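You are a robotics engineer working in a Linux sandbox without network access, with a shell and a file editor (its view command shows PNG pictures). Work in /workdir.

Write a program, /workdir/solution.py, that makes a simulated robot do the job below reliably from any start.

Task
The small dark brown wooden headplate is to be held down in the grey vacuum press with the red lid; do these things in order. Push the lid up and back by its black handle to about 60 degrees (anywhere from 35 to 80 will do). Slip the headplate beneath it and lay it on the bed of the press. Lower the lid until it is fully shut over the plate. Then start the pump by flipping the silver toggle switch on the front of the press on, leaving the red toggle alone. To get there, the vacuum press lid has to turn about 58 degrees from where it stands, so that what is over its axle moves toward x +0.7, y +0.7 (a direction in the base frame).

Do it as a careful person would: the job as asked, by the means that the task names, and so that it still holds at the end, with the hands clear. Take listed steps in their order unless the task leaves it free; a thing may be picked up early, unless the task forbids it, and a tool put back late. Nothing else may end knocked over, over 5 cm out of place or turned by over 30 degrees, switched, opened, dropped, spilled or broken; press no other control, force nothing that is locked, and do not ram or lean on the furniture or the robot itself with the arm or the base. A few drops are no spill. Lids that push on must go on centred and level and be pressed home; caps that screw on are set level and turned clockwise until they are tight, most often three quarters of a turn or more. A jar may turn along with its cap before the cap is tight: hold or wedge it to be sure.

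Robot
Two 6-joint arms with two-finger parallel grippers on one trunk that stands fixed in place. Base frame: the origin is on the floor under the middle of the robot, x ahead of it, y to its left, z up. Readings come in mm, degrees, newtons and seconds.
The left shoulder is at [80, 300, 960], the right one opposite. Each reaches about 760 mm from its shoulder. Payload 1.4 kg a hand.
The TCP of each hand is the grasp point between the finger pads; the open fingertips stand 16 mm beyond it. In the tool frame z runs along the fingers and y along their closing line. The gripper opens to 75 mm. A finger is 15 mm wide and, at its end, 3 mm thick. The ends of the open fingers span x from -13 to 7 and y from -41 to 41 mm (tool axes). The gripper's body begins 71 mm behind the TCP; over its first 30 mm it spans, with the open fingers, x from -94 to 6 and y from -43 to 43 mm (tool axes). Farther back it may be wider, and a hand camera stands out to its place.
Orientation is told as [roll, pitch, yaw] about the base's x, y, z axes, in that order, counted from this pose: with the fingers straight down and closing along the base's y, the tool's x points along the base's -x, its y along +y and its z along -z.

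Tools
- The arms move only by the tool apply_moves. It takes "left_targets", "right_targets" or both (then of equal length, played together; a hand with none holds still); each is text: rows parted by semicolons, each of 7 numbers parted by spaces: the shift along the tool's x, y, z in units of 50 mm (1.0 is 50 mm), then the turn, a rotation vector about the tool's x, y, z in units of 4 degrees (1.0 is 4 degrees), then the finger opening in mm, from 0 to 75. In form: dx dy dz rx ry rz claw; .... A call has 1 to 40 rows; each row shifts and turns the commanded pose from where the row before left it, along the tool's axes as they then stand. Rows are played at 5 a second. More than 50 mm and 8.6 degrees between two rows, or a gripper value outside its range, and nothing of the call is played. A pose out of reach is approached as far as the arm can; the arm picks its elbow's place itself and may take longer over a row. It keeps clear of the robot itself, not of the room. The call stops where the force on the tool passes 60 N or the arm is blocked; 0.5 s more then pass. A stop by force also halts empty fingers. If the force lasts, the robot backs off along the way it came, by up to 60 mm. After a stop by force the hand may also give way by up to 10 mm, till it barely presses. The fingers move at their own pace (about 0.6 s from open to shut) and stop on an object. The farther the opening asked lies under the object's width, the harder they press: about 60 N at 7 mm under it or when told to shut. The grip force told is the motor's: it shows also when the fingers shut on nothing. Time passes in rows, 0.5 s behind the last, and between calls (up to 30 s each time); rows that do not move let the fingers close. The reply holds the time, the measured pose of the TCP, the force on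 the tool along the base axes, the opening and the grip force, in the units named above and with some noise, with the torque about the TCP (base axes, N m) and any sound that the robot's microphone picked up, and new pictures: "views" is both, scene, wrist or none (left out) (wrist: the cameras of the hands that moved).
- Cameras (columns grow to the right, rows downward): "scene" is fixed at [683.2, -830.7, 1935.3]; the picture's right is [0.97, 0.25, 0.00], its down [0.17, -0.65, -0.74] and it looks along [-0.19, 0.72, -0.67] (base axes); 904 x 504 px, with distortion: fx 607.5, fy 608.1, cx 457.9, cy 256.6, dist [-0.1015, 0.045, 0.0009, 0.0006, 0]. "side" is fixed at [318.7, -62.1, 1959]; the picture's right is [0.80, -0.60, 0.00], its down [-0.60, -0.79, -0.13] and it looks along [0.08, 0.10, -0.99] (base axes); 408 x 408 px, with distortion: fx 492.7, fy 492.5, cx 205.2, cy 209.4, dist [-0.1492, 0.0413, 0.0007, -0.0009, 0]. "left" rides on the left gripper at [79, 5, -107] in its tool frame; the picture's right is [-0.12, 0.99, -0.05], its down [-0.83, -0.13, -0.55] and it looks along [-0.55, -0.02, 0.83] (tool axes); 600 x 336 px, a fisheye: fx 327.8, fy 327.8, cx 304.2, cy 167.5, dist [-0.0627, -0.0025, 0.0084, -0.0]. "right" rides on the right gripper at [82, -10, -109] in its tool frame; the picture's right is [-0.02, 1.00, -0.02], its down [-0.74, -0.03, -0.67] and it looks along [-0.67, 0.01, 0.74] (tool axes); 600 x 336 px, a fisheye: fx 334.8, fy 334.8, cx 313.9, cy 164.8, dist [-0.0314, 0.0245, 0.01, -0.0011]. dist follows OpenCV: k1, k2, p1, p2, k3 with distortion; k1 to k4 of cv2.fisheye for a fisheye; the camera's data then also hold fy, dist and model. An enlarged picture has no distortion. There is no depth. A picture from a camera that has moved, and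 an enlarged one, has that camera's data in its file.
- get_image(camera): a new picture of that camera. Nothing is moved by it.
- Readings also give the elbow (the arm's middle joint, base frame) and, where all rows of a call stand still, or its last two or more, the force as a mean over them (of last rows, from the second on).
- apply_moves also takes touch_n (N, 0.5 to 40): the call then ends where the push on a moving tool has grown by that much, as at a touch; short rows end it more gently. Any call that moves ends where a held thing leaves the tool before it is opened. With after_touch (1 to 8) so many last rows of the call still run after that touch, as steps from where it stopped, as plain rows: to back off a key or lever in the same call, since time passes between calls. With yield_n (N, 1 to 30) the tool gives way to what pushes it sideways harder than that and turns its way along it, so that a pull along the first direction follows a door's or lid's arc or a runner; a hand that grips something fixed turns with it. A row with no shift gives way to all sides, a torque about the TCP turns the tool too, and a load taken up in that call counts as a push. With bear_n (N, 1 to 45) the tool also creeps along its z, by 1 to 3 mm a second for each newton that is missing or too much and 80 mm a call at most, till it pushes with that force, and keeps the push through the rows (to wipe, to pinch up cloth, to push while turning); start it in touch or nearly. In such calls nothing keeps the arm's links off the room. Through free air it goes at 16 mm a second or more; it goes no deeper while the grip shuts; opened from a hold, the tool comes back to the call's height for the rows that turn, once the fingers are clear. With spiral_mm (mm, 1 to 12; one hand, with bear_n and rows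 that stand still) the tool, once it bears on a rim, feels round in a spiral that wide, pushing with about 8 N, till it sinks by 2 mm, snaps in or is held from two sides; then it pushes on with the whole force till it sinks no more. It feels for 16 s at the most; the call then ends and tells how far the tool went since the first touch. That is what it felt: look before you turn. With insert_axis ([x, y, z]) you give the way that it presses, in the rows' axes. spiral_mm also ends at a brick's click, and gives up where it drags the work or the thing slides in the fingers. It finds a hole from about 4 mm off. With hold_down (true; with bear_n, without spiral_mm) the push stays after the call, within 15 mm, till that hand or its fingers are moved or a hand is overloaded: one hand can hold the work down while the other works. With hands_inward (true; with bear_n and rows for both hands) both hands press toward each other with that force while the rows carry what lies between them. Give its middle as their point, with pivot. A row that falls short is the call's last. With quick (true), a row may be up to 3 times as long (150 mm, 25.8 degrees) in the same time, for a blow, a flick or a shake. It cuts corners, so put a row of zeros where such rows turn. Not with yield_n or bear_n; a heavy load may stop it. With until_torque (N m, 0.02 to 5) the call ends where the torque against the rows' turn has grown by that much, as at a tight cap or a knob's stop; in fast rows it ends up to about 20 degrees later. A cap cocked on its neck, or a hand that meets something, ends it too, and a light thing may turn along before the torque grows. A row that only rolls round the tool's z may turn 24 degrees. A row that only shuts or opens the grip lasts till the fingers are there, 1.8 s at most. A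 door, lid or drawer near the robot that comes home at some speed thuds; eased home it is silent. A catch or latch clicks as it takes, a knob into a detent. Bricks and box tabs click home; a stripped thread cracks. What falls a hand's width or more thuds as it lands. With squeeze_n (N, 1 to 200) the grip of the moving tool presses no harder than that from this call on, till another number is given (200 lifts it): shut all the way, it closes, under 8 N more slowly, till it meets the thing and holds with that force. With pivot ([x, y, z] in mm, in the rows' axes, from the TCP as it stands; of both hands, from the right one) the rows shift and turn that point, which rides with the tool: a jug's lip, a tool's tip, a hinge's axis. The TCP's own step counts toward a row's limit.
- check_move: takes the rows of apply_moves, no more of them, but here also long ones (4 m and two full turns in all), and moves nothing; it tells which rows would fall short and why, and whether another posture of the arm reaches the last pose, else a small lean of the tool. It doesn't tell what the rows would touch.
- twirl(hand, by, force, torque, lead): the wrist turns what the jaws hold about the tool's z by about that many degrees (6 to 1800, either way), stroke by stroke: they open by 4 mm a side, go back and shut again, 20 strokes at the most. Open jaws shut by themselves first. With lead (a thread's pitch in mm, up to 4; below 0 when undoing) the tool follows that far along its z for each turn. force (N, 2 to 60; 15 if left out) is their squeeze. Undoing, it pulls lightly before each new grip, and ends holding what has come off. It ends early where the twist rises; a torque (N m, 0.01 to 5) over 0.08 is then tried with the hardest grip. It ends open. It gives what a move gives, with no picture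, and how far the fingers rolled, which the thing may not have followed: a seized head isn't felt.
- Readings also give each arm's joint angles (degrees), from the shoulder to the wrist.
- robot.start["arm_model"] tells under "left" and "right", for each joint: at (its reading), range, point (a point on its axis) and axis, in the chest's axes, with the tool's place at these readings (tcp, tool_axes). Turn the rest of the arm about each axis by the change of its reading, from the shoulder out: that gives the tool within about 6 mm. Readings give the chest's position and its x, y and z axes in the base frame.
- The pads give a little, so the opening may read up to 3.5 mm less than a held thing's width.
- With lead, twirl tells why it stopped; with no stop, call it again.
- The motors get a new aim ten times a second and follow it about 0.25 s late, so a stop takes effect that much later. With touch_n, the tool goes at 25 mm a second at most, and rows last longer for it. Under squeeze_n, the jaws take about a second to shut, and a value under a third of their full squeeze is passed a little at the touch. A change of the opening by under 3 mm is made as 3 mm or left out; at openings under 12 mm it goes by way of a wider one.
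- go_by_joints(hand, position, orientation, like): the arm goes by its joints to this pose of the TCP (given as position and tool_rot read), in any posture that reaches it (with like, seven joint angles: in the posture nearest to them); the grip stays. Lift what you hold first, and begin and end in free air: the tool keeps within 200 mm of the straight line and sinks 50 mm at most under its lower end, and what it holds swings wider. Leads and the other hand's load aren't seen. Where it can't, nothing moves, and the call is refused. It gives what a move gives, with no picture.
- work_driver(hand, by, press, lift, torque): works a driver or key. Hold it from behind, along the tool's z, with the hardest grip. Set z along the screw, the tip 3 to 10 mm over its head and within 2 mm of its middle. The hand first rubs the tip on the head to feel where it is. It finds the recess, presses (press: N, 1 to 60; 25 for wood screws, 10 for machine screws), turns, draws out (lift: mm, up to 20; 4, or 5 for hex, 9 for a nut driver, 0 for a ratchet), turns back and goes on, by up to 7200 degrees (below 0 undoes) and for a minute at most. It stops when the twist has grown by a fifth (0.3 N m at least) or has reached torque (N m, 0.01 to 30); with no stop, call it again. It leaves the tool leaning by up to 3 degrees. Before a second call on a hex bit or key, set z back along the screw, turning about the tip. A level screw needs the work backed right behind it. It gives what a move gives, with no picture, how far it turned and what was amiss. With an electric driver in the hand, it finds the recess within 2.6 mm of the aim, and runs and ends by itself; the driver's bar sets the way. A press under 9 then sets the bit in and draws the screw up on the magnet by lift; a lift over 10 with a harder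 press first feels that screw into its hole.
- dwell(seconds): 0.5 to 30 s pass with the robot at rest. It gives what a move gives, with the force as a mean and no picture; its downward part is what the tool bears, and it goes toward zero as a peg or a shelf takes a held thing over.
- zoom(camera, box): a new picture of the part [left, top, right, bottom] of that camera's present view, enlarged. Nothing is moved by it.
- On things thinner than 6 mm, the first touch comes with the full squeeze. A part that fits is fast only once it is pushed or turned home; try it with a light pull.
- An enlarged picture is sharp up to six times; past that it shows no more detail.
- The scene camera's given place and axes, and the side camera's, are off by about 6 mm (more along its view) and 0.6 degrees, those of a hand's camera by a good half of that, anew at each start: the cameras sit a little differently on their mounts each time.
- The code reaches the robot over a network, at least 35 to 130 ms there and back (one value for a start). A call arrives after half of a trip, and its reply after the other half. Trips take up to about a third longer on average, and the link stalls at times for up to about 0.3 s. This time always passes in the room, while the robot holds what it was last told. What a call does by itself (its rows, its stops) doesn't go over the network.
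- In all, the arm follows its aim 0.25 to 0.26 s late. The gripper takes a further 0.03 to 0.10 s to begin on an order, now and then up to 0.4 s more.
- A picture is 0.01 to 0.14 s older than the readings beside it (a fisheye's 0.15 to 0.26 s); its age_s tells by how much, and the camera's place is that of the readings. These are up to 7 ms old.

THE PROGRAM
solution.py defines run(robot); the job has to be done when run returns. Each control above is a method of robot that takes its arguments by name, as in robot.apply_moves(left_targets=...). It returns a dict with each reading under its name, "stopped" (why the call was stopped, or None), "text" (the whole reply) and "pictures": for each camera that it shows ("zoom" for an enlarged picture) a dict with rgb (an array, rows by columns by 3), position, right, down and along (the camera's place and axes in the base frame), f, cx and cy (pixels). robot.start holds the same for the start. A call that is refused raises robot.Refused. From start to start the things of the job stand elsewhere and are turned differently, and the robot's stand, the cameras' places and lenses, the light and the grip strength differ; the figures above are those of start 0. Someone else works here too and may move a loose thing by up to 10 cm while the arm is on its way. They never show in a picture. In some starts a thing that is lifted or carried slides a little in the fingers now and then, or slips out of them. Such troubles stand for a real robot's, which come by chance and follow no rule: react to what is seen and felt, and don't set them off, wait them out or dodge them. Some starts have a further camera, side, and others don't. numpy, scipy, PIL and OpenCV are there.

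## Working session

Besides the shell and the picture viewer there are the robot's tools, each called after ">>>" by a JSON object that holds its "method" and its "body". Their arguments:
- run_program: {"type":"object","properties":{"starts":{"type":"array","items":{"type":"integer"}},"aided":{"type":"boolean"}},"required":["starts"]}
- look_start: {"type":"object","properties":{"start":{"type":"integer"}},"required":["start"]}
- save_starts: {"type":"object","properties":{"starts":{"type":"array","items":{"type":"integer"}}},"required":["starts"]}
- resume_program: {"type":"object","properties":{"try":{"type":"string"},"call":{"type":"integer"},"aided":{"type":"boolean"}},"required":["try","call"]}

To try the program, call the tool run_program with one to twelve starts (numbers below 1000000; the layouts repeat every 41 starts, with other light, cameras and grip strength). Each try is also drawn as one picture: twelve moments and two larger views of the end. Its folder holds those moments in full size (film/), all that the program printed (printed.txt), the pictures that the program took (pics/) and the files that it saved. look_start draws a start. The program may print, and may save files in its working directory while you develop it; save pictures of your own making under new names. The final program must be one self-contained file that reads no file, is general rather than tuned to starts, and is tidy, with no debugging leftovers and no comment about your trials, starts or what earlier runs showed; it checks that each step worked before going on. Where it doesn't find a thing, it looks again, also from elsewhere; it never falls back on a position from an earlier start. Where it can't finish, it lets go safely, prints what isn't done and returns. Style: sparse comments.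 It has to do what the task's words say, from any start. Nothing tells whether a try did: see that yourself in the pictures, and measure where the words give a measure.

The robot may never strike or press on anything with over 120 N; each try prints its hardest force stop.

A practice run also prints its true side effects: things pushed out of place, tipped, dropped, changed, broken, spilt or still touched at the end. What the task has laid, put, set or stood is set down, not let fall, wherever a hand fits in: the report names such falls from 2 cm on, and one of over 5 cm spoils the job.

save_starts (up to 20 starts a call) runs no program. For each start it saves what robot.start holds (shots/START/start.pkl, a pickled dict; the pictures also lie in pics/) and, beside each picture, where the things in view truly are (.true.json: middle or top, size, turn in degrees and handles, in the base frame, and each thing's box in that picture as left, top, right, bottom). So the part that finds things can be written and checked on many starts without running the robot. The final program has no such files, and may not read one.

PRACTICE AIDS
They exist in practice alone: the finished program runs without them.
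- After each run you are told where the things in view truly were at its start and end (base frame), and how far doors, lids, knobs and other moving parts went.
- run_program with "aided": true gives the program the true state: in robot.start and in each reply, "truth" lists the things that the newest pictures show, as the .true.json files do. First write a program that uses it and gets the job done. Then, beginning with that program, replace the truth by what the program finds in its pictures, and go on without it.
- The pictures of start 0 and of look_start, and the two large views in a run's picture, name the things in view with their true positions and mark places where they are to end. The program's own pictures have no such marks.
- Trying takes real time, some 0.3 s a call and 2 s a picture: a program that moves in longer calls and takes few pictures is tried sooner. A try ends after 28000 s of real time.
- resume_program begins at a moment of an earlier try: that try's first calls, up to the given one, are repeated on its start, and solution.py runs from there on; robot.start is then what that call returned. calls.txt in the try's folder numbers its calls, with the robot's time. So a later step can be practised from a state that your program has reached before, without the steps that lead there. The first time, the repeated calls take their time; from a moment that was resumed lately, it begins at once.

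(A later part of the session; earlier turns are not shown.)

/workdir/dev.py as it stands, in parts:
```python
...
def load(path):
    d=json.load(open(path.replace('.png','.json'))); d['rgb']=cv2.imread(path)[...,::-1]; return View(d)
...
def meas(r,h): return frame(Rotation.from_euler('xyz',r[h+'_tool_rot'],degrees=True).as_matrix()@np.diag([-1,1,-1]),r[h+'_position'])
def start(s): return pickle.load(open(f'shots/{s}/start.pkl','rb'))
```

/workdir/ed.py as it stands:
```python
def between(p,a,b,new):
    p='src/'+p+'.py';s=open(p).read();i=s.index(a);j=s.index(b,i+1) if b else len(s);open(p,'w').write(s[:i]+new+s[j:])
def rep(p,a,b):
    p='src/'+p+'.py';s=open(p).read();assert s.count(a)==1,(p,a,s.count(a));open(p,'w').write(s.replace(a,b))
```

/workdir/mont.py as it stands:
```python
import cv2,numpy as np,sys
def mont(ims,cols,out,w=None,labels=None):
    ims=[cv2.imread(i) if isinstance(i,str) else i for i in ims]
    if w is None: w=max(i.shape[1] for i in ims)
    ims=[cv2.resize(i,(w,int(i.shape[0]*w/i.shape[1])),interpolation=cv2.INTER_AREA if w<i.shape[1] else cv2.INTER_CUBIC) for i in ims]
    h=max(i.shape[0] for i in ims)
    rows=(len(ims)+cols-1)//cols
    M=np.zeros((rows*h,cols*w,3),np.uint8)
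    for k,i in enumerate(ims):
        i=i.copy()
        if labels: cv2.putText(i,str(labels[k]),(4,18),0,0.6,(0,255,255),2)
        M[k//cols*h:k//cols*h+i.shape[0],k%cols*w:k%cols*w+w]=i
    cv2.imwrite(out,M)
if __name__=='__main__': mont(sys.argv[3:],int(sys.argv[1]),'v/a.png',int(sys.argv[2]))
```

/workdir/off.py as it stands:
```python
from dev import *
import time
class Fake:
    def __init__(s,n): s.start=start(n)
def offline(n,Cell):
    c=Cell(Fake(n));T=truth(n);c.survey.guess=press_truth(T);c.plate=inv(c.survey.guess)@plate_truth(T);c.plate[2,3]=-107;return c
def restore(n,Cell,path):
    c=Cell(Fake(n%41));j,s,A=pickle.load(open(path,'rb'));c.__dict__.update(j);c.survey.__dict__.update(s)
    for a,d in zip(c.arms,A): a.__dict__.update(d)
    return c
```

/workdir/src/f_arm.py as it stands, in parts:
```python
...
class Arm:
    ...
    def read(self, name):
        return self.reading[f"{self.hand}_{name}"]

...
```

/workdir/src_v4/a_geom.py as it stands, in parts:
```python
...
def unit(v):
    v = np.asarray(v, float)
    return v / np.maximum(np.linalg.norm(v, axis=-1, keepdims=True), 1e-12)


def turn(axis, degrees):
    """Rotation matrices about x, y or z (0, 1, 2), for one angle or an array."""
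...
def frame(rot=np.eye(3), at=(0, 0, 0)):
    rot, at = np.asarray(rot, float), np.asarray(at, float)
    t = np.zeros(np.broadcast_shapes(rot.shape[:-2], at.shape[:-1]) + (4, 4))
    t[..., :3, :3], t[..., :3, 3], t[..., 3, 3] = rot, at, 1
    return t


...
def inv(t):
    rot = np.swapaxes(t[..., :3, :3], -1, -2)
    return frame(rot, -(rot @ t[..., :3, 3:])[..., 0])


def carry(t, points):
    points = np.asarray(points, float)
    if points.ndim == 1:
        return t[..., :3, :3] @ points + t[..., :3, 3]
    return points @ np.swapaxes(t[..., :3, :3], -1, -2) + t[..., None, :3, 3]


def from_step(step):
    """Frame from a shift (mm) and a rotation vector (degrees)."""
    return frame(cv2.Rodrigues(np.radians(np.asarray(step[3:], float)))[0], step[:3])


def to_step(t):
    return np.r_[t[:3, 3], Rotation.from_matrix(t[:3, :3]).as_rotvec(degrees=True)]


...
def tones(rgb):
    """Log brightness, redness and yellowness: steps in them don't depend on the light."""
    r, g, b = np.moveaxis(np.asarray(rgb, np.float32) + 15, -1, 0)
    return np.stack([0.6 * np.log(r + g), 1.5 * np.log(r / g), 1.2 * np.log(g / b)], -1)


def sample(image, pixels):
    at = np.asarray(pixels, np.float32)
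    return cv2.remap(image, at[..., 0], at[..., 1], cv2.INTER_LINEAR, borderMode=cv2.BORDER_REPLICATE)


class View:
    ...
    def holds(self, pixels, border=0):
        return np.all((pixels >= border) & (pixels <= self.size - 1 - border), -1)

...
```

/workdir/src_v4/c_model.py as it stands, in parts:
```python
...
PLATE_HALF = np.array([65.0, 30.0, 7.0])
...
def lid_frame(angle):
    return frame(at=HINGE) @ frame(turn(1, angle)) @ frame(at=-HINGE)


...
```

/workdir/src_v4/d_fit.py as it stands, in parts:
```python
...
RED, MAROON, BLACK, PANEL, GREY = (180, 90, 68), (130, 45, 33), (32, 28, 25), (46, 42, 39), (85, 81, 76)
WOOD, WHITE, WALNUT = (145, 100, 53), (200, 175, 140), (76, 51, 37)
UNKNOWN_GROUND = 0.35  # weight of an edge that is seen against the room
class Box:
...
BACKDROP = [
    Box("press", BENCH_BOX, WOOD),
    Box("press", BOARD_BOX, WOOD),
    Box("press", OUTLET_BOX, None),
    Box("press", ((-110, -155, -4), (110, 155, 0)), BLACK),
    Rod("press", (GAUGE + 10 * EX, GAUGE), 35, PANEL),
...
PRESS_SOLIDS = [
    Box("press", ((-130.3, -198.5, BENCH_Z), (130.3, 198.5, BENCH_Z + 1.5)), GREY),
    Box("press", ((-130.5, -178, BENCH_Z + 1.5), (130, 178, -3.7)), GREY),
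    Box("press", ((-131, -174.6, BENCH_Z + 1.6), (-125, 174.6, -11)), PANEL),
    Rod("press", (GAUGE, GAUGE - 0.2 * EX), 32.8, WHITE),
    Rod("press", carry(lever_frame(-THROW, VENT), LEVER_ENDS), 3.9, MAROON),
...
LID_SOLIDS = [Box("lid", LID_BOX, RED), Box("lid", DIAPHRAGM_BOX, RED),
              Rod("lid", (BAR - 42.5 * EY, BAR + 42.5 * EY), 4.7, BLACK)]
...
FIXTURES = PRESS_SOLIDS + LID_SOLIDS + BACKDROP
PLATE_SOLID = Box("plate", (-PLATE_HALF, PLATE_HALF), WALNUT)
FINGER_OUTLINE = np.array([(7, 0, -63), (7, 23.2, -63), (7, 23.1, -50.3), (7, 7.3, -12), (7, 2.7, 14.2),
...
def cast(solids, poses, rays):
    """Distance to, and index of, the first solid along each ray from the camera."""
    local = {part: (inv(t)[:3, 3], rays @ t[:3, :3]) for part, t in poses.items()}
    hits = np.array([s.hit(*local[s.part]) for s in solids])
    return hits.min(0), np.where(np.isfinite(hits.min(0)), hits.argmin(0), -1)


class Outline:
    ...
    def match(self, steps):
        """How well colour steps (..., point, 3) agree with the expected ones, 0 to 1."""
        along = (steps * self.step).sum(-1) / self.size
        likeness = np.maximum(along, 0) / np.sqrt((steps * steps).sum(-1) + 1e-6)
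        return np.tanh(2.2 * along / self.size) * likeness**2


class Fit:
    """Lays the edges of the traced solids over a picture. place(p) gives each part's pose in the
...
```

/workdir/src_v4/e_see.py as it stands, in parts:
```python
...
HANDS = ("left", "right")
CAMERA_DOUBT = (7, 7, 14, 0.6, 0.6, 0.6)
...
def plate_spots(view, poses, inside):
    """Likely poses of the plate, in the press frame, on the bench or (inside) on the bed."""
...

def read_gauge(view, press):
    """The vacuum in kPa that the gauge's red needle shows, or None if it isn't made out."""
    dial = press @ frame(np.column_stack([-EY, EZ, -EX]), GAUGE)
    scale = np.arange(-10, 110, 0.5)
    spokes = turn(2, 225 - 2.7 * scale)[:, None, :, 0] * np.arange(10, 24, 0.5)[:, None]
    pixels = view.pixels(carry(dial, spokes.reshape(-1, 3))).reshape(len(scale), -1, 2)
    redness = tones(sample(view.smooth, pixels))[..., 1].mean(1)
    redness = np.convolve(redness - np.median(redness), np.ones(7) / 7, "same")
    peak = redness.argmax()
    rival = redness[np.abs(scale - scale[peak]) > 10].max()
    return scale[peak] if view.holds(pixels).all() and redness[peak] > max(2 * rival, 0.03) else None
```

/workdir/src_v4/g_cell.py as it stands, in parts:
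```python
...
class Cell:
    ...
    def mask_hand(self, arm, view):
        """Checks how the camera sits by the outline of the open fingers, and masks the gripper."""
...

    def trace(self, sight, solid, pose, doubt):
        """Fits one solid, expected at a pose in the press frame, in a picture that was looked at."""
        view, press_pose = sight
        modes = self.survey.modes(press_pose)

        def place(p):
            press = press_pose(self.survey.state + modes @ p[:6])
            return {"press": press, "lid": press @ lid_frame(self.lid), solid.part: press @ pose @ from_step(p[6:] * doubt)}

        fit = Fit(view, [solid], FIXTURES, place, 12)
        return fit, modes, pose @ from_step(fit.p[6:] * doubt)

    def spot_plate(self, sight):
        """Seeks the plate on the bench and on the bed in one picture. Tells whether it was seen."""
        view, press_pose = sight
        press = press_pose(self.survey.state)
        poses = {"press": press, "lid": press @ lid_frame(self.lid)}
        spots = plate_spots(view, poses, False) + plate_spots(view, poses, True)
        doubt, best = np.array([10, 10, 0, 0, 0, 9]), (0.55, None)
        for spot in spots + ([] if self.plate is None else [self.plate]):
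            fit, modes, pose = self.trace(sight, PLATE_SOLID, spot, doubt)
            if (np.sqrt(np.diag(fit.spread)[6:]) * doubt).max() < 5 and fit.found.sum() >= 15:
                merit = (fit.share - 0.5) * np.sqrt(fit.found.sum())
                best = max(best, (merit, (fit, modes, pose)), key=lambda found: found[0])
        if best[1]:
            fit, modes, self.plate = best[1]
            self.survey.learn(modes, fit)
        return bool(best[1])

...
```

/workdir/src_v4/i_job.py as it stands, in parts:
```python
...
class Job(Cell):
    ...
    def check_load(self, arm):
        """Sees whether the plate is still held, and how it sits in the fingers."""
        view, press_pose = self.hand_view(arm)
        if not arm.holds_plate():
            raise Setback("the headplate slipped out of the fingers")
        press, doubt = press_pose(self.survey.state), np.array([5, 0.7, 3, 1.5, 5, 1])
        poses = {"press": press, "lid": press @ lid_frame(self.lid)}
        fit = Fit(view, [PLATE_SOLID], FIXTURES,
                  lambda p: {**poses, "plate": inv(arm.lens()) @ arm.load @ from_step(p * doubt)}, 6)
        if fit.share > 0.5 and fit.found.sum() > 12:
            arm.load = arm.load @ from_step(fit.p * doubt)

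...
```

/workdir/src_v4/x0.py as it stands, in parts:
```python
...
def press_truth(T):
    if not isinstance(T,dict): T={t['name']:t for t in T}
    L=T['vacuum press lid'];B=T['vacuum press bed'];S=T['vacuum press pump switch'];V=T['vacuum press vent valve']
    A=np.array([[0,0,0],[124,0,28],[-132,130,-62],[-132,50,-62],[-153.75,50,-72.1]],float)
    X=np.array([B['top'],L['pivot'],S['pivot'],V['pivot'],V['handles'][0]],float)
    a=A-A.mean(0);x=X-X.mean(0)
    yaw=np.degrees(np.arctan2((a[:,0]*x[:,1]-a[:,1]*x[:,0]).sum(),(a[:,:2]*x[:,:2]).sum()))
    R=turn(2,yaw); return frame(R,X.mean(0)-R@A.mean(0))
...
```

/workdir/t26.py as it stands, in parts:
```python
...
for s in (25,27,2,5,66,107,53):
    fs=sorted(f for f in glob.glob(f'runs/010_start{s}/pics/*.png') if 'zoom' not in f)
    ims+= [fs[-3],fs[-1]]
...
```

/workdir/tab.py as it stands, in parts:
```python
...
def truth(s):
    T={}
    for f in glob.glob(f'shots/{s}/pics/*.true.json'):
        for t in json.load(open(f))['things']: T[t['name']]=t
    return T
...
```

>>> {"method": "run_program", "body": {"starts": [11,15,16,19,21,25,26,29], "aided": true}}

```text
start 11: the program ran to its end; ended at 303 s after 153 calls; force stops 0; side effects: none; picture: runs/024_start11/film.png
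truly, at the start (base frame, mm): vacuum press lid middle [625.0, -308.0, 1014.0], turned to -0.0 degrees (shut 0.0, open 95.0); walnut headplate middle [500.0, -50.0, 876.0], turned -76.0 degrees; vacuum press bed top [627.0, -308.0, 983.0], turned -84.0 degrees; vacuum press pump switch middle [466.0, -194.0, 914.0], turned to -0.0 degrees (shut 0.0, open 50.0); vacuum press vent valve middle [474.0, -273.0, 914.0], turned to -0.0 degrees (shut 0.0, open 50.0)
truly, at the end (base frame, mm): vacuum press lid middle [676.0, -303.0, 1113.0], turned to 52.3 degrees (shut 0.0, open 95.0); walnut headplate middle [629.0, -310.0, 990.0], turned 6.0 degrees; vacuum press bed top [627.0, -308.0, 983.0], turned -84.0 degrees; vacuum press pump switch middle [466.0, -194.0, 914.0], turned to -0.0 degrees (shut 0.0, open 50.0); vacuum press vent valve middle [474.0, -273.0, 914.0], turned to -0.0 degrees (shut 0.0, open 50.0); vacuum press diaphragm middle [672.0, -303.0, 1107.0], slid to -0.0 (shut 0.0, open 20.0)
truly, parts that move: vacuum press lid turns from 0 (shut) to 95 (open) degrees: -0 at the start, -0 to 52.3 on the way, 52.3 at the end; vacuum press pump switch turns from 0 (shut) to 50 (open) degrees: -0 at the start, -0 to -0 on the way, -0 at the end; vacuum press vent valve turns from 0 (shut) to 50 (open) degrees: -0 at the start, -0 to -0 on the way, -0 at the end; vacuum press diaphragm slides from 0 (shut) to 20 (open) mm: -0 at the start, -0 to -0 on the way, -0 at the end
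Not done: the headplate is out of reach.

start 15: the program ran to its end; ended at 343 s after 193 calls; force stops 0; side effects: none; picture: runs/024_start15/film.png
truly, at the start (base frame, mm): vacuum press lid middle [530.0, 561.0, 1013.0], turned to -0.0 degrees (shut 0.0, open 95.0); walnut headplate middle [261.0, 570.0, 875.0], turned 5.0 degrees; vacuum press bed top [530.0, 563.0, 982.0], turned 0.0 degrees; vacuum press pump switch middle [399.0, 415.0, 913.0], turned to -0.0 degrees (shut 0.0, open 50.0); vacuum press vent valve middle [479.0, 415.0, 913.0], turned to -0.0 degrees (shut 0.0, open 50.0)
truly, at the end (base frame, mm): vacuum press lid middle [530.0, 561.0, 1013.0], turned to 0.0 degrees (shut 0.0, open 95.0); walnut headplate middle [532.0, 565.0, 989.0], turned 80.0 degrees; vacuum press bed top [530.0, 563.0, 982.0], turned 0.0 degrees; vacuum press pump switch middle [399.0, 415.0, 927.0], turned to 50.0 degrees (shut 0.0, open 50.0); vacuum press vent valve middle [479.0, 415.0, 913.0], turned to -0.0 degrees (shut 0.0, open 50.0)
truly, parts that move: vacuum press lid turns from 0 (shut) to 95 (open) degrees: -0 at the start, -0 to 59.4 on the way, 0 at the end; vacuum press pump switch turns from 0 (shut) to 50 (open) degrees: -0 at the start, -0 to 50 on the way, 50 at the end; vacuum press vent valve turns from 0 (shut) to 50 (open) degrees: -0 at the start, -0 to -0 on the way, -0 at the end; vacuum press diaphragm slides from 0 (shut) to 20 (open) mm: -0 at the start, -0 to -0 on the way, -0 at the end
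Done: the headplate is in the shut press and the pump is on.

start 16: the program ran to its end; ended at 322 s after 179 calls; force stops 0; side effects: none; picture: runs/024_start16/film.png
truly, at the start (base frame, mm): vacuum press lid middle [620.0, 327.0, 1001.0], turned to -0.0 degrees (shut 0.0, open 95.0); walnut headplate middle [434.0, 564.0, 862.0], turned -112.0 degrees; vacuum press bed top [621.0, 328.0, 970.0], turned -45.0 degrees; vacuum press pump switch middle [425.0, 315.0, 900.0], turned to -0.0 degrees (shut 0.0, open 50.0); vacuum press vent valve middle [482.0, 259.0, 900.0], turned to -0.0 degrees (shut 0.0, open 50.0); vacuum press diaphragm middle [621.0, 328.0, 994.0], slid to -0.0 (shut 0.0, open 20.0)
truly, at the end (base frame, mm): vacuum press lid middle [620.0, 327.0, 1001.0], turned to 0.0 degrees (shut 0.0, open 95.0); walnut headplate middle [618.0, 321.0, 976.0], turned -144.0 degrees; vacuum press bed top [621.0, 328.0, 970.0], turned -45.0 degrees; vacuum press pump switch middle [425.0, 315.0, 915.0], turned to 50.0 degrees (shut 0.0, open 50.0); vacuum press vent valve middle [482.0, 259.0, 900.0], turned to -0.0 degrees (shut 0.0, open 50.0)
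truly, parts that move: vacuum press lid turns from 0 (shut) to 95 (open) degrees: -0 at the start, -0 to 57.6 on the way, 0 at the end; vacuum press pump switch turns from 0 (shut) to 50 (open) degrees: -0 at the start, -0 to 50 on the way, 50 at the end; vacuum press vent valve turns from 0 (shut) to 50 (open) degrees: -0 at the start, -0 to -0 on the way, -0 at the end; vacuum press diaphragm slides from 0 (shut) to 20 (open) mm: -0 at the start, -0 to 8.5 on the way, 8.5 at the end
Trying again: the left hand slipped off.
Done: the headplate is in the shut press and the pump is on.

start 19: the program ran to its end; ended at 377 s after 184 calls; force stops 0; side effects: none; picture: runs/024_start19/film.png
truly, at the start (base frame, mm): vacuum press lid middle [630.0, 84.0, 1005.0], turned to -0.0 degrees (shut 0.0, open 95.0); walnut headplate middle [479.0, 308.0, 867.0], turned 77.0 degrees; vacuum press bed top [631.0, 85.0, 974.0], turned -50.0 degrees; vacuum press pump switch middle [435.0, 90.0, 905.0], turned to -0.0 degrees (shut 0.0, open 50.0); vacuum press vent valve middle [486.0, 29.0, 905.0], turned to -0.0 degrees (shut 0.0, open 50.0); vacuum press diaphragm middle [631.0, 85.0, 999.0], slid to -0.0 (shut 0.0, open 20.0); maple headplate middle [749.0, 411.0, 867.0], turned 159.0 degrees
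truly, at the end (base frame, mm): vacuum press lid middle [671.0, 118.0, 1105.0], turned to 53.5 degrees (shut 0.0, open 95.0); walnut headplate middle [635.0, 82.0, 981.0], turned 29.0 degrees; vacuum press bed top [631.0, 85.0, 974.0], turned -50.0 degrees; vacuum press pump switch middle [435.0, 90.0, 905.0], turned to -0.0 degrees (shut 0.0, open 50.0); vacuum press vent valve middle [486.0, 29.0, 905.0], turned to -0.0 degrees (shut 0.0, open 50.0)
truly, parts that move: vacuum press lid turns from 0 (shut) to 95 (open) degrees: -0 at the start, -0 to 53.5 on the way, 53.5 at the end; vacuum press pump switch turns from 0 (shut) to 50 (open) degrees: -0 at the start, -0 to -0 on the way, -0 at the end; vacuum press vent valve turns from 0 (shut) to 50 (open) degrees: -0 at the start, -0 to -0 on the way, -0 at the end; vacuum press diaphragm slides from 0 (shut) to 20 (open) mm: -0 at the start, -0 to -0 on the way, -0 at the end; steam box lid turns from 0 (shut) to 95 (open) degrees: -0 at the start, -0 to -0 on the way, -0 at the end
Not done: the headplate was not found.

start 21: the program ran to its end; ended at 357 s after 206 calls; force stops 0; side effects: none; picture: runs/024_start21/film.png
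truly, at the start (base frame, mm): vacuum press lid middle [634.0, -379.0, 1002.0], turned to -0.0 degrees (shut 0.0, open 95.0); walnut headplate middle [619.0, -115.0, 864.0], turned 151.0 degrees; vacuum press bed top [635.0, -379.0, 971.0], turned -92.0 degrees; vacuum press pump switch middle [493.0, -243.0, 901.0], turned to -0.0 degrees (shut 0.0, open 50.0); vacuum press vent valve middle [490.0, -323.0, 901.0], turned to -0.0 degrees (shut 0.0, open 50.0); vacuum press diaphragm middle [635.0, -379.0, 995.0], slid to -0.0 (shut 0.0, open 20.0)
truly, at the end (base frame, mm): vacuum press lid middle [634.0, -379.0, 1002.0], turned to 0.0 degrees (shut 0.0, open 95.0); walnut headplate middle [641.0, -383.0, 978.0], turned 176.0 degrees; vacuum press bed top [635.0, -379.0, 971.0], turned -92.0 degrees; vacuum press pump switch middle [493.0, -243.0, 916.0], turned to 50.0 degrees (shut 0.0, open 50.0); vacuum press vent valve middle [490.0, -323.0, 901.0], turned to -0.0 degrees (shut 0.0, open 50.0)
truly, parts that move: vacuum press lid turns from 0 (shut) to 95 (open) degrees: -0 at the start, -0 to 52.2 on the way, 0 at the end; vacuum press pump switch turns from 0 (shut) to 50 (open) degrees: -0 at the start, -0 to 50 on the way, 50 at the end; vacuum press vent valve turns from 0 (shut) to 50 (open) degrees: -0 at the start, -0 to -0 on the way, -0 at the end; vacuum press diaphragm slides from 0 (shut) to 20 (open) mm: -0 at the start, -0 to -0 on the way, -0 at the end
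Done: the headplate is in the shut press and the pump is on.

start 25: the program ran to its end; ended at 466 s after 243 calls; force stops 0; side effects: none; picture: runs/024_start25/film.png
truly, at the start (base frame, mm): vacuum press lid middle [542.0, -242.0, 1007.0], turned to -0.0 degrees (shut 0.0, open 95.0); walnut headplate middle [461.0, 31.0, 869.0], turned 140.0 degrees; vacuum press bed top [544.0, -242.0, 976.0], turned -83.0 degrees; vacuum press pump switch middle [381.0, -131.0, 906.0], turned to -0.0 degrees (shut 0.0, open 50.0); vacuum press vent valve middle [391.0, -210.0, 906.0], turned to -0.0 degrees (shut 0.0, open 50.0); vacuum press diaphragm middle [544.0, -242.0, 1000.0], slid to -0.0 (shut 0.0, open 20.0)
truly, at the end (base frame, mm): vacuum press lid middle [542.0, -242.0, 1007.0], turned to 0.0 degrees (shut 0.0, open 95.0); walnut headplate middle [546.0, -242.0, 983.0], turned -172.0 degrees; vacuum press bed top [544.0, -242.0, 976.0], turned -83.0 degrees; vacuum press pump switch middle [381.0, -131.0, 921.0], turned to 50.0 degrees (shut 0.0, open 50.0); vacuum press vent valve middle [391.0, -210.0, 906.0], turned to -0.0 degrees (shut 0.0, open 50.0); vacuum press diaphragm middle [544.0, -242.0, 992.0], slid to 8.5 (shut 0.0, open 20.0)
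truly, parts that move: vacuum press lid turns from 0 (shut) to 95 (open) degrees: -0 at the start, -0 to 59.4 on the way, 0 at the end; vacuum press pump switch turns from 0 (shut) to 50 (open) degrees: -0 at the start, -0 to 50 on the way, 50 at the end; vacuum press vent valve turns from 0 (shut) to 50 (open) degrees: -0 at the start, -0 to -0 on the way, -0 at the end; vacuum press diaphragm slides from 0 (shut) to 20 (open) mm: -0 at the start, -0 to 8.5 on the way, 8.5 at the end
Done: the headplate is in the shut press and the pump is on.

start 26: the program ran to its end; ended at 338 s after 193 calls; force stops 0; side effects: none; picture: runs/024_start26/film.png
truly, at the start (base frame, mm): vacuum press lid middle [660.0, -351.0, 1001.0], turned to -0.0 degrees (shut 0.0, open 95.0); walnut headplate middle [560.0, -89.0, 863.0], turned -41.0 degrees; vacuum press bed top [661.0, -351.0, 970.0], turned -89.0 degrees; vacuum press pump switch middle [511.0, -224.0, 901.0], turned to -0.0 degrees (shut 0.0, open 50.0); vacuum press vent valve middle [513.0, -304.0, 901.0], turned to -0.0 degrees (shut 0.0, open 50.0); vacuum press diaphragm middle [661.0, -351.0, 995.0], slid to -0.0 (shut 0.0, open 20.0)
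truly, at the end (base frame, mm): vacuum press lid middle [660.0, -351.0, 1001.0], turned to 0.0 degrees (shut 0.0, open 95.0); walnut headplate middle [663.0, -351.0, 977.0], turned 1.0 degrees; vacuum press bed top [661.0, -351.0, 970.0], turned -89.0 degrees; vacuum press pump switch middle [511.0, -224.0, 916.0], turned to 50.0 degrees (shut 0.0, open 50.0); vacuum press vent valve middle [513.0, -304.0, 901.0], turned to -0.0 degrees (shut 0.0, open 50.0); vacuum press diaphragm middle [661.0, -351.0, 986.0], slid to 8.8 (shut 0.0, open 20.0)
truly, parts that move: vacuum press lid turns from 0 (shut) to 95 (open) degrees: -0 at the start, -0 to 52.1 on the way, 0 at the end; vacuum press pump switch turns from 0 (shut) to 50 (open) degrees: -0 at the start, -0 to 50 on the way, 50 at the end; vacuum press vent valve turns from 0 (shut) to 50 (open) degrees: -0 at the start, -0 to -0 on the way, -0 at the end; vacuum press diaphragm slides from 0 (shut) to 20 (open) mm: -0 at the start, -0 to 8.8 on the way, 8.8 at the end
Done: the headplate is in the shut press and the pump is on.

start 29: the program ran to its end; ended at 338 s after 194 calls; force stops 0; side effects: none; picture: runs/024_start29/film.png
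truly, at the start (base frame, mm): vacuum press lid middle [618.0, 44.0, 1006.0], turned to -0.0 degrees (shut 0.0, open 95.0); walnut headplate middle [373.0, 176.0, 868.0], turned -94.0 degrees; vacuum press bed top [619.0, 45.0, 975.0], turned -44.0 degrees; vacuum press pump switch middle [422.0, 30.0, 905.0], turned to -0.0 degrees (shut 0.0, open 50.0); vacuum press vent valve middle [480.0, -25.0, 905.0], turned to -0.0 degrees (shut 0.0, open 50.0); vacuum press diaphragm middle [619.0, 45.0, 999.0], slid to -0.0 (shut 0.0, open 20.0); maple headplate middle [799.0, 470.0, 868.0], turned 141.0 degrees
truly, at the end (base frame, mm): vacuum press lid middle [618.0, 44.0, 1006.0], turned to 0.0 degrees (shut 0.0, open 95.0); walnut headplate middle [604.0, 80.0, 982.0], turned 25.0 degrees; vacuum press bed top [619.0, 45.0, 975.0], turned -44.0 degrees; vacuum press pump switch middle [422.0, 30.0, 920.0], turned to 50.0 degrees (shut 0.0, open 50.0); vacuum press vent valve middle [480.0, -25.0, 905.0], turned to -0.0 degrees (shut 0.0, open 50.0)
truly, parts that move: vacuum press lid turns from 0 (shut) to 95 (open) degrees: -0 at the start, -0 to 55.4 on the way, 0 at the end; vacuum press pump switch turns from 0 (shut) to 50 (open) degrees: -0 at the start, -0 to 50 on the way, 50 at the end; vacuum press vent valve turns from 0 (shut) to 50 (open) degrees: -0 at the start, -0 to -0 on the way, -0 at the end; vacuum press diaphragm slides from 0 (shut) to 20 (open) mm: -0 at the start, -0 to 8.5 on the way, 8.5 at the end
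Done: the headplate is in the shut press and the pump is on.
```

```bash
cd /workdir && for s in 11 19; do tac runs/024_start$s/dbg.txt | sed '/LOAD_PLATE/q' | tac | grep "plate\|look" | sed -e "s/array//g; s/  */ /g; s/\[lid.*//; s/('jump.*//" | cut -c1-100; echo; done
```

```text
149 294.6 look side lid 52.2/0.4 
150 294.6 look scene lid 52.3/0.4 
152 301.5 look side lid 52.2/0.4 
152 301.5 fit 33 plate 0.86 12 |p| 0.3
152 301.5 plate False (([0., 0., 7.]), -180.0) 
153 301.5 look scene lid 52.3/0.4 
153 301.5 fit 34 plate 0.83 30 |p| 4.5
153 301.5 fit 34 plate 0.51 25 |p| 0.3
153 301.5 fit 34 plate 0.52 25 |p| 0.3
153 301.5 plate True (([-101.8, 132.7, -107. ]), 89.4) 

156 284.6 look side lid 53.5/0.4 
157 284.6 look scene lid 53.5/0.4 
160 296.9 look side lid 53.5/0.4 
160 296.9 plate False (([-0., -0., 7.]), -10.0) 
161 296.9 look scene lid 53.5/0.4 
161 296.9 fit 34 plate 0.54 13 |p| 0.5
161 296.9 plate False (([-0., -0., 7.]), -10.0) 
164 302.4 look left lid 53.5/0.4 
164 302.4 fit 35 plate 0.58 7 |p| 0.3
164 302.4 fit 35 plate 0.50 5 |p| 0.1
164 302.4 plate False (([-0., -0., 7.]), -10.0) 
167 312.9 look left lid 54.4/0.5 
167 312.9 fit 36 plate 0.48 22 |p| 0.9
167 312.9 fit 36 plate 0.44 17 |p| 1.6
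167 312.9 fit 36 plate 0.47 23 |p| 0.7
167 312.9 plate False (([-0., -0., 7.]), -10.0) 
170 322.1 look left lid 54.4/0.5 
170 322.1 plate False (([-0., -0., 7.]), -10.0) 
173 331.1 look left lid 54.4/0.5 
173 331.1 plate False (([-0., -0., 7.]), -10.0) 
178 349.4 look right lid 54.4/0.5 
178 349.4 plate False (([-0., -0., 7.]), -10.0) 
183 368.9 look left lid 54.4/0.4 
183 368.9 fit 40 plate 0.48 22 |p| 0.9
183 368.9 fit 40 plate 0.50 24 |p| 0.7
183 368.9 plate False (([-0., -0., 7.]), -10.0) 
```

```bash
cd /workdir && python mont.py 3 520 runs/024_start11/f033.jpg runs/024_start11/f034.jpg runs/024_start19/f033.jpg runs/024_start19/f034.jpg runs/024_start19/f036.jpg runs/024_start19/f040.jpg
```

```text
(no output)
```

View /workdir/v/a.png

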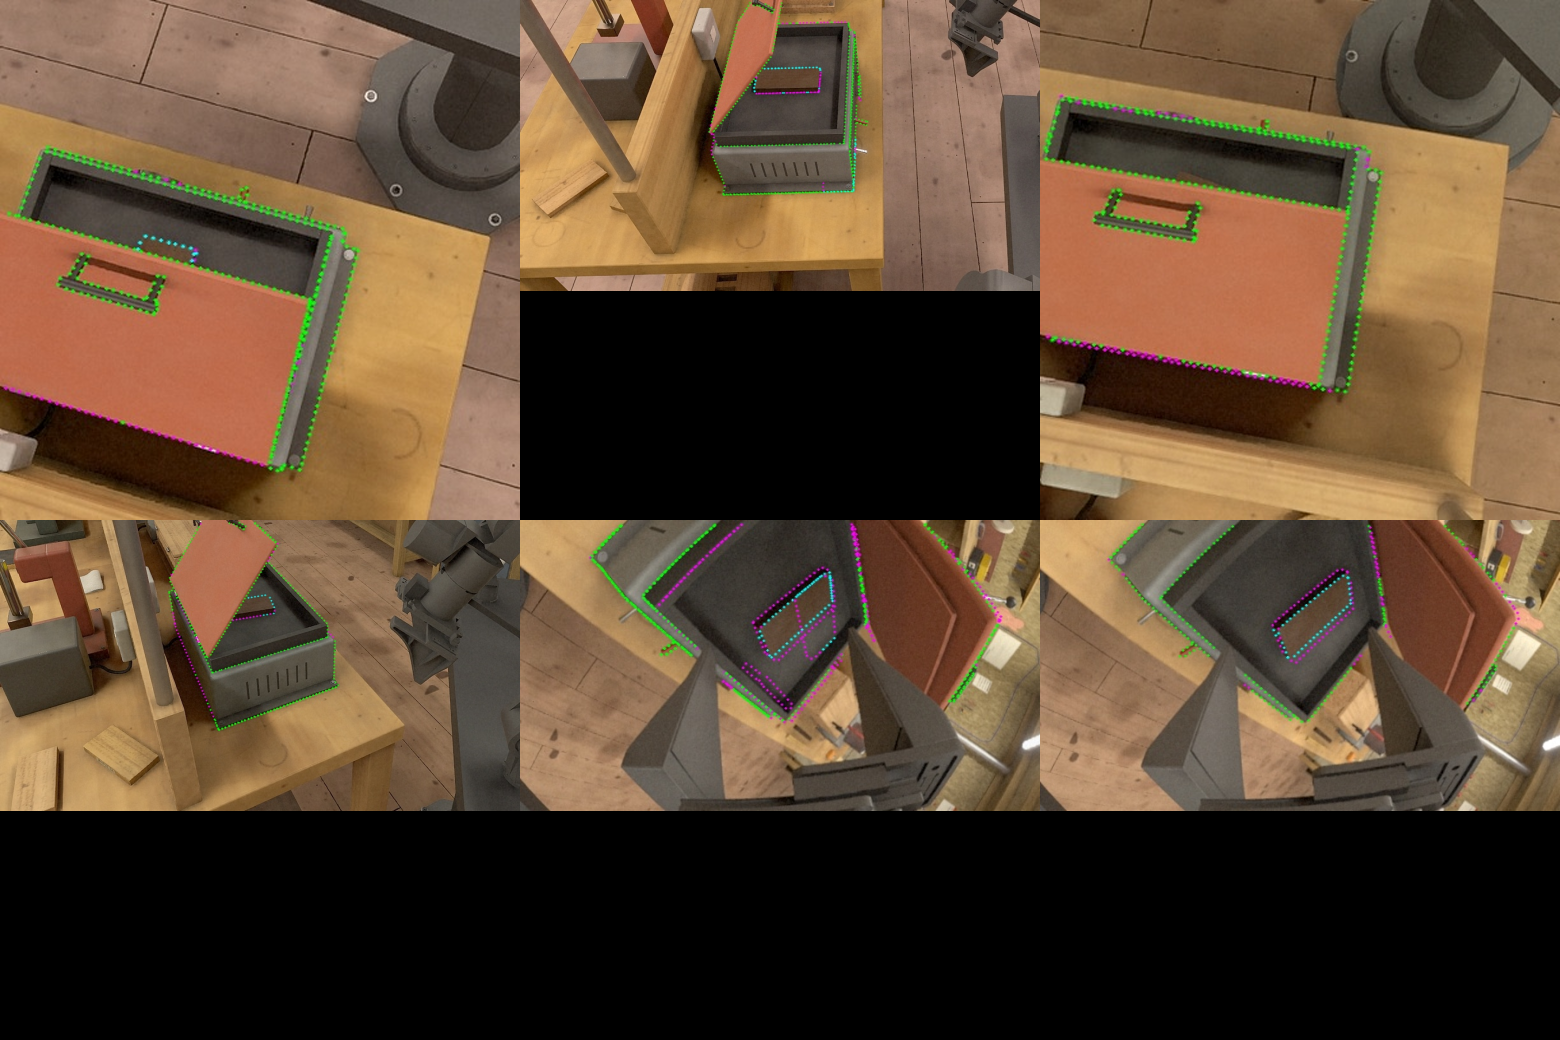

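```bash
cd /workdir && cat dev.py | head -40; ls runs/024_start19/pics | tail -8; tail -5 runs/024_start19/calls.txt | cut -c1-200; cat runs/024_start19/pics/$(ls runs/024_start19/pics | grep "zoom.*json" | tail -1) | cut -c1-500; ls runs | wc -l
```

```text
import sys,json,pickle,glob
sys.path.insert(0,'src')
from a_geom import *
from tab import truth
from mont import mont
np.set_printoptions(precision=1,suppress=True,linewidth=170)
def load(path):
    d=json.load(open(path.replace('.png','.json'))); d['rgb']=cv2.imread(path)[...,::-1]; return View(d)
def press_truth(T):
    if not isinstance(T,dict): T={t['name']:t for t in T}
    L=T['vacuum press lid'];B=T['vacuum press bed'];S=T['vacuum press pump switch'];V=T['vacuum press vent valve']
    A=np.array([[0,0,0],[-100,0,68],[124,0,28],[-132,130,-62],[-132,50,-62],[-153.75,130,-72.1],[-153.75,50,-72.1]],float)
    X=np.array([B['top'],L['handles'][0],L['pivot'],S['pivot'],V['pivot'],S['handles'][0],V['handles'][0]],float)
    a=A-A.mean(0);x=X-X.mean(0)
    yaw=np.degrees(np.arctan2((a[:,0]*x[:,1]-a[:,1]*x[:,0]).sum(),(a[:,:2]*x[:,:2]).sum()))
    R=turn(2,yaw); return frame(R,X.mean(0)-R@A.mean(0))
def plate_truth(T):
    if not isinstance(T,dict): T={t['name']:t for t in T}
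    P=T['walnut headplate']; return frame(turn(2,P['yaw']),P['centre'])
def ortho(view,T,origin,e1,e2,r1,r2,s,grid=50):
    a=np.arange(r1[0],r1[1],1/s);b=np.arange(r2[0],r2[1],1/s)
    P=np.array(origin,float)+a[None,:,None]*np.array(e1)+b[:,None,None]*np.array(e2)
    px=view.pixels(carry(inv(view.pose)@T,P.reshape(-1,3))).reshape(len(b),len(a),2).astype(np.float32)
    im=cv2.remap(view.rgb[...,::-1].copy(),px[...,0],px[...,1],cv2.INTER_LINEAR)
    if grid:
      o=im.copy()
      for g in range(int(np.ceil(r1[0]/grid))*grid,int(r1[1]),grid):
        x=int(round((g-r1[0])*s));cv2.line(o,(x,0),(x,len(b)),(255,255,0),1);cv2.putText(o,str(g),(x+2,10),0,0.35,(255,255,255),1);cv2.putText(im,str(g),(x+2,10),0,0.35,(255,255,255),1)
      for g in range(int(np.ceil(r2[0]/grid))*grid,int(r2[1]),grid):
        y=int(round((g-r2[0])*s));cv2.line(o,(0,y),(len(a),y),(255,255,0),1);cv2.putText(o,str(g),(2,y-2),0,0.35,(255,255,255),1);cv2.putText(im,str(g),(2,y-2),0,0.35,(255,255,255),1)
      im=cv2.addWeighted(im,0.65,o,0.35,0)
    return im
def draw_box(im,view,T,lo,hi,col=(0,255,0),s=1):
    lo=np.array(lo,float);hi=np.array(hi,float)
    for ax in range(3):
        i,j=(ax+1)%3,(ax+2)%3
        for a in (lo,hi):
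            for b in (lo,hi):
                P=np.zeros((25,3));P[:,ax]=np.linspace(lo[ax],hi[ax],25);P[:,i]=a[i];P[:,j]=b[j]
                Pc=carry(inv(view.pose)@T,P)
202_left.json
202_left.png
205_left.json
205_left.png
211_right.json
211_right.png
217_left.json
217_left.png
180 360.7 s apply_moves
181 367.8 s apply_moves
182 368.9 s dwell
183 369.0 s get_image
184 377.1 s apply_moves
{"position": [296.2, 848.6, 1493.6], "right": [-0.9783, -0.2072, 0.0], "down": [-0.1001, 0.4728, -0.8755], "along": [0.1814, -0.8565, -0.4833], "f": 768.9, "cx": 556.3, "cy": 115.4, "age_s": 0.093}
81
```

```bash
cd /workdir && export OMP_NUM_THREADS=1 && cat > t52.py <<'E'
from off import *
from g_cell import *
import os,re
from multiprocessing import Pool
def items():
    seen=set()
    for d in sorted(glob.glob('runs/*'))[::-1]:
        s=int(d.split('start')[1])
        if not os.path.exists(d+'/dbg.txt') or not os.path.exists(f'shots/{s}'): continue
        calls=[int(l.split()[0]) for l in open(d+'/calls.txt') if l.split()[-1] in('zoom','get_image')]
        pics=sorted(p for p in glob.glob(d+'/pics/*.png') if '/000_' not in p)
        if len(calls)!=len(pics): continue
        pic=dict(zip(calls,pics));L=open(d+'/dbg.txt').read().split('\n')
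        sp={int(l.split()[0]) for l in L if re.search('plate (True|False)',l)};ck={int(l.split()[0]) for l in L if 'plate None' in l}
        for l in L:
            m=re.match(r' *(\d+) +[\d.]+ +look (\w+) .*\[lid (\S+) .*pl \[(.*?)\] (\S+)\]',l)
            if not m or int(m[1]) not in pic: continue
            c,src,lid,p,h=int(m[1]),m[2],float(m[3]),np.array(m[4].split(),float),float(m[5])
            if abs(p[2]-7)>2 and abs(p[2]+107)>2: continue
            if src in HANDS: key=(d,c) if c in sp or c in ck else None
            else: key=(s,src,tuple((p/40).round()),c in sp) if lid>30 else None
            if key and key not in seen: seen.add(key);yield dict(path=pic[c],s=s,src=src,lid=lid,plate=frame(turn(2,h),p),kind='check' if c in ck else 'spot')
def work(it):
    v=load(it['path']);P=press_truth(truth(it['s']));base=inv(v.pose)@P;D=np.array([6,6,8,3,3,3]) if it['src'] in HANDS else np.array(CAMERA_DOUBT)
    def place(p):
        q=from_step(p*D)@base;return {'press':q,'lid':q@lid_frame(it['lid'])}
    if it['src'] in HANDS:
        c=offline(it['s'],Cell);a=c.arms[HANDS.index(it['src'])];c.mask_hand(a,v)
    f=Fit(v,PRESS_SOLIDS+LID_SOLIDS,BACKDROP,place,6)
    return dict(it,press=place(f.p)['press'],share=f.share,found=f.found.sum(),hidden=np.packbits(v.hidden>0))
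if __name__=='__main__':
    old=pickle.load(open('plates.pkl','rb')) if os.path.exists('plates.pkl') else []
    I=[i for i in items() if i['kind']=='spot' and i['path'] not in {o['path'] for o in old}];print(len(I))
    R=old+Pool(2).map(work,I);pickle.dump(R,open('plates.pkl','wb'));print(collections.Counter((r['src'],r['plate'][2,3]>0,r['share']>.6) for r in R))
E
time python t52.py
```

```text
269
Counter({('side', np.False_, np.True_): 104, ('side', np.True_, np.True_): 64, ('scene', np.False_, np.True_): 48, ('scene', np.True_, np.True_): 42, ('left', np.True_, np.True_): 5, ('right', np.True_, np.True_): 3, ('scene', np.False_, np.False_): 2, ('side', np.False_, np.False_): 1})
real	0m43.895s
user	1m23.515s
sys	0m2.214s
```

```bash
cd /workdir && export OMP_NUM_THREADS=1 && cat > e1.py <<'E'
from ed import *
rep('d_fit','''PLATE_SOLID = Box("plate", (-PLATE_HALF, PLATE_HALF), WALNUT)''','''PLATE_SOLIDS = [Box("plate", (PLATE_HALF * [-1, -1, 0.99], PLATE_HALF), WALNUT),
                Box("plate", (-PLATE_HALF, PLATE_HALF * [1, 1, 0.99]), SHADED)]''')
rep('d_fit',"WOOD, WHITE, WALNUT = (145, 100, 53), (200, 175, 140), (76, 51, 37)","WOOD, WHITE, WALNUT, SHADED = (145, 100, 53), (200, 175, 140), (76, 51, 37), (38, 27, 20)")
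rep('e_see','def read_gauge','''def plate_contrast(view, poses):
    """The tones of the plate's top, their spread, the tones of the ground around it, and the share of it in view."""
    x, y = (a.ravel() for a in np.meshgrid(np.arange(-86, 87, 4), np.arange(-50, 51, 4)))
    out = np.maximum(np.abs(x) - PLATE_HALF[0], np.abs(y) - PLATE_HALF[1])
    points = carry(poses["plate"], np.c_[x, y, np.where(out < 0, 1, -1) * PLATE_HALF[2]])
    pixels = view.pixels(points)
    shown = view.holds(pixels) & (sample(view.hidden, pixels[None])[0] == 0) & (points[:, 2] > 15)
    shown &= cast(PLATE_SOLIDS + FIXTURES, poses, unit(points))[0] > np.linalg.norm(points, axis=1) - 2
    tone = tones(sample(view.smooth, pixels[None])[0])
    top, ground = tone[shown & (out < -3)], tone[shown & (out > 5)]
    if min(len(top), len(ground)) < 10:
        return None
    return np.median(top, 0), top.std(0), np.median(ground, 0), shown[out < -3].mean()


def read_gauge''')
for f in('g_cell','i_job'):
    s=open(f'src/{f}.py').read().replace('[PLATE_SOLID]','PLATE_SOLIDS').replace('self.trace(sight, PLATE_SOLID, ','self.trace_plate(sight, ');open(f'src/{f}.py','w').write(s)
between('g_cell','    def trace(self','    def spot_plate','''    def trace_plate(self, sight, pose, doubt):
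        """Fits the plate, expected at a pose, in a picture that was looked at."""
        view, press_pose = sight
        modes = self.survey.modes(press_pose)

        def place(p):
            press = press_pose(self.survey.state + modes @ p[:6])
            return {**self.parts(press), "plate": press @ pose @ from_step(p[6:] * doubt)}

        fit = Fit(view, PLATE_SOLIDS, FIXTURES, place, 12)
        return fit, modes, pose @ from_step(fit.p[6:] * doubt)

    def parts(self, press):
        return {"press": press, "lid": press @ lid_frame(self.lid)}

''')
E
python e1.py; cat > t53.py <<'E'
from off import *
from g_cell import *
from multiprocessing import Pool
ONE=[Box("plate", (-PLATE_HALF, PLATE_HALF), WALNUT)]
def work(it):
    v=load(it['path']);v.hidden=np.unpackbits(it['hidden'])[:v.hidden.size].reshape(v.hidden.shape)*255
    poses={'press':it['press'],'lid':it['press']@lid_frame(it['lid'])};D=np.array([10,10,1,0,0,9]);out=[]
    for k,spot in enumerate([it['plate']@from_step([4,-3,0,0,0,2])]+plate_spots(v,poses,False)+plate_spots(v,poses,True)):
        o=dict(path=it['path'],src=it['src'],k=k)
        for name,S in(('one',ONE),('two',PLATE_SOLIDS)):
            place=lambda p:{**poses,'plate':it['press']@spot@from_step(p*D)}
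            f=Fit(v,S,FIXTURES,place,6);pose=spot@from_step(f.p*D);e=to_step(inv(it['plate'])@pose)
            o[name]=dict(share=f.share,found=f.found.sum(),sd=(np.sqrt(np.diag(f.spread))*D).max(),p=np.linalg.norm(f.p),pose=pose,err=np.hypot(np.linalg.norm(e[:3]),(e[5]+90)%180-90),con=plate_contrast(v,place(f.p)))
        out.append(o)
    return out
if __name__=='__main__':
    I=[i for i in pickle.load(open('plates.pkl','rb')) if i['share']>.6]
    pickle.dump((I,Pool(2).map(work,I)),open('cands.pkl','wb'))
E
time python t53.py; cat > t54.py <<'E'
import pickle,numpy as np
np.set_printoptions(precision=2,suppress=True,linewidth=200)
I,C=pickle.load(open('cands.pkl','rb'));Q=[0,3,15,50,85,97,100]
for bed in(0,1):
  for name in('one','two'):
    for true in(1,0):
        S=[o[name] for c in C for o in c if (o[name]['pose'][2,3]>0)==bed and (o[name]['err']<8 and o['k']==0 if true else o[name]['err']>15) and o[name]['con'] and o[name]['con'][3]>.2 and o[name]['found']>=10 and o[name]['share']>.3]
        print('bed' if bed else 'bench',name,'true' if true else 'false',len(S),'share',np.percentile([s['share'] for s in S],Q))
        if name=='two':
            d=np.array([s['con'][0]-s['con'][2] for s in S]);sd=np.array([s['con'][1] for s in S])
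            for j in range(3): print('      d',j,np.percentile(d[:,j],Q),'sd',np.percentile(sd[:,j],Q))
        if true: print('      err',np.percentile([s['err'] for s in S],Q))
E
python t54.py
```

```text
bench one true 125 share [0.32 0.43 0.71 0.92 1.   1.   1.  ]
      err [0.27 0.4  0.71 1.28 2.15 6.09 7.51]
bench one false 109 share [0.3  0.31 0.33 0.45 0.64 0.74 0.81]
bench two true 122 share [0.3  0.36 0.56 0.74 0.97 1.   1.  ]
      d 0 [-0.51 -0.41 -0.37 -0.32 -0.23 -0.1   0.05] sd [0.01 0.02 0.02 0.03 0.09 0.15 0.36]
      d 1 [-0.36 -0.27 -0.08 -0.03  0.03  0.09  0.24] sd [0.02 0.02 0.02 0.03 0.08 0.16 0.17]
      d 2 [-0.56 -0.42 -0.39 -0.31 -0.2  -0.07  0.17] sd [0.01 0.02 0.02 0.02 0.06 0.1  0.15]
      err [0.15 0.36 0.87 1.72 3.06 5.22 7.52]
bench two false 87 share [0.3  0.31 0.33 0.39 0.6  0.7  0.94]
      d 0 [-0.49 -0.44 -0.32 -0.22 -0.08  0.1   0.27] sd [0.02 0.04 0.08 0.12 0.16 0.2  0.25]
      d 1 [-0.36 -0.35 -0.3  -0.02  0.02  0.06  0.1 ] sd [0.02 0.02 0.03 0.05 0.08 0.14 0.17]
      d 2 [-0.63 -0.55 -0.41 -0.24 -0.04  0.02  0.08] sd [0.02 0.03 0.04 0.08 0.16 0.2  0.21]
bed one true 87 share [0.3  0.36 0.5  0.69 0.98 1.   1.  ]
      err [0.44 0.66 0.97 1.59 2.77 5.68 6.03]
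bed one false 73 share [0.3  0.31 0.33 0.42 0.55 0.76 0.79]
bed two true 89 share [0.31 0.39 0.74 0.97 1.   1.   1.  ]
      d 0 [-0.12 -0.03  0.04  0.16  0.2   0.22  0.24] sd [0.02 0.02 0.03 0.04 0.12 0.16 0.38]
      d 1 [-0.01  0.01  0.31  0.35  0.39  0.44  0.45] sd [0.03 0.03 0.03 0.06 0.13 0.21 0.24]
      d 2 [-0.    0.01  0.16  0.22  0.29  0.31  0.32] sd [0.02 0.02 0.02 0.03 0.08 0.15 0.17]
      err [0.21 0.37 0.73 1.2  1.7  3.54 5.02]
bed two false 166 share [0.3  0.31 0.33 0.43 0.51 0.68 0.84]
      d 0 [-0.18 -0.05  0.01  0.05  0.12  0.27  0.92] sd [0.01 0.03 0.04 0.07 0.12 0.16 0.19]
      d 1 [-0.07 -0.02 -0.    0.02  0.17  0.39  0.42] sd [0.   0.01 0.02 0.15 0.19 0.22 0.27]
      d 2 [-0.05 -0.01  0.    0.02  0.11  0.27  0.33] sd [0.   0.01 0.01 0.07 0.13 0.15 0.16]
real	2m21.308s
user	4m32.621s
sys	0m2.885s
```

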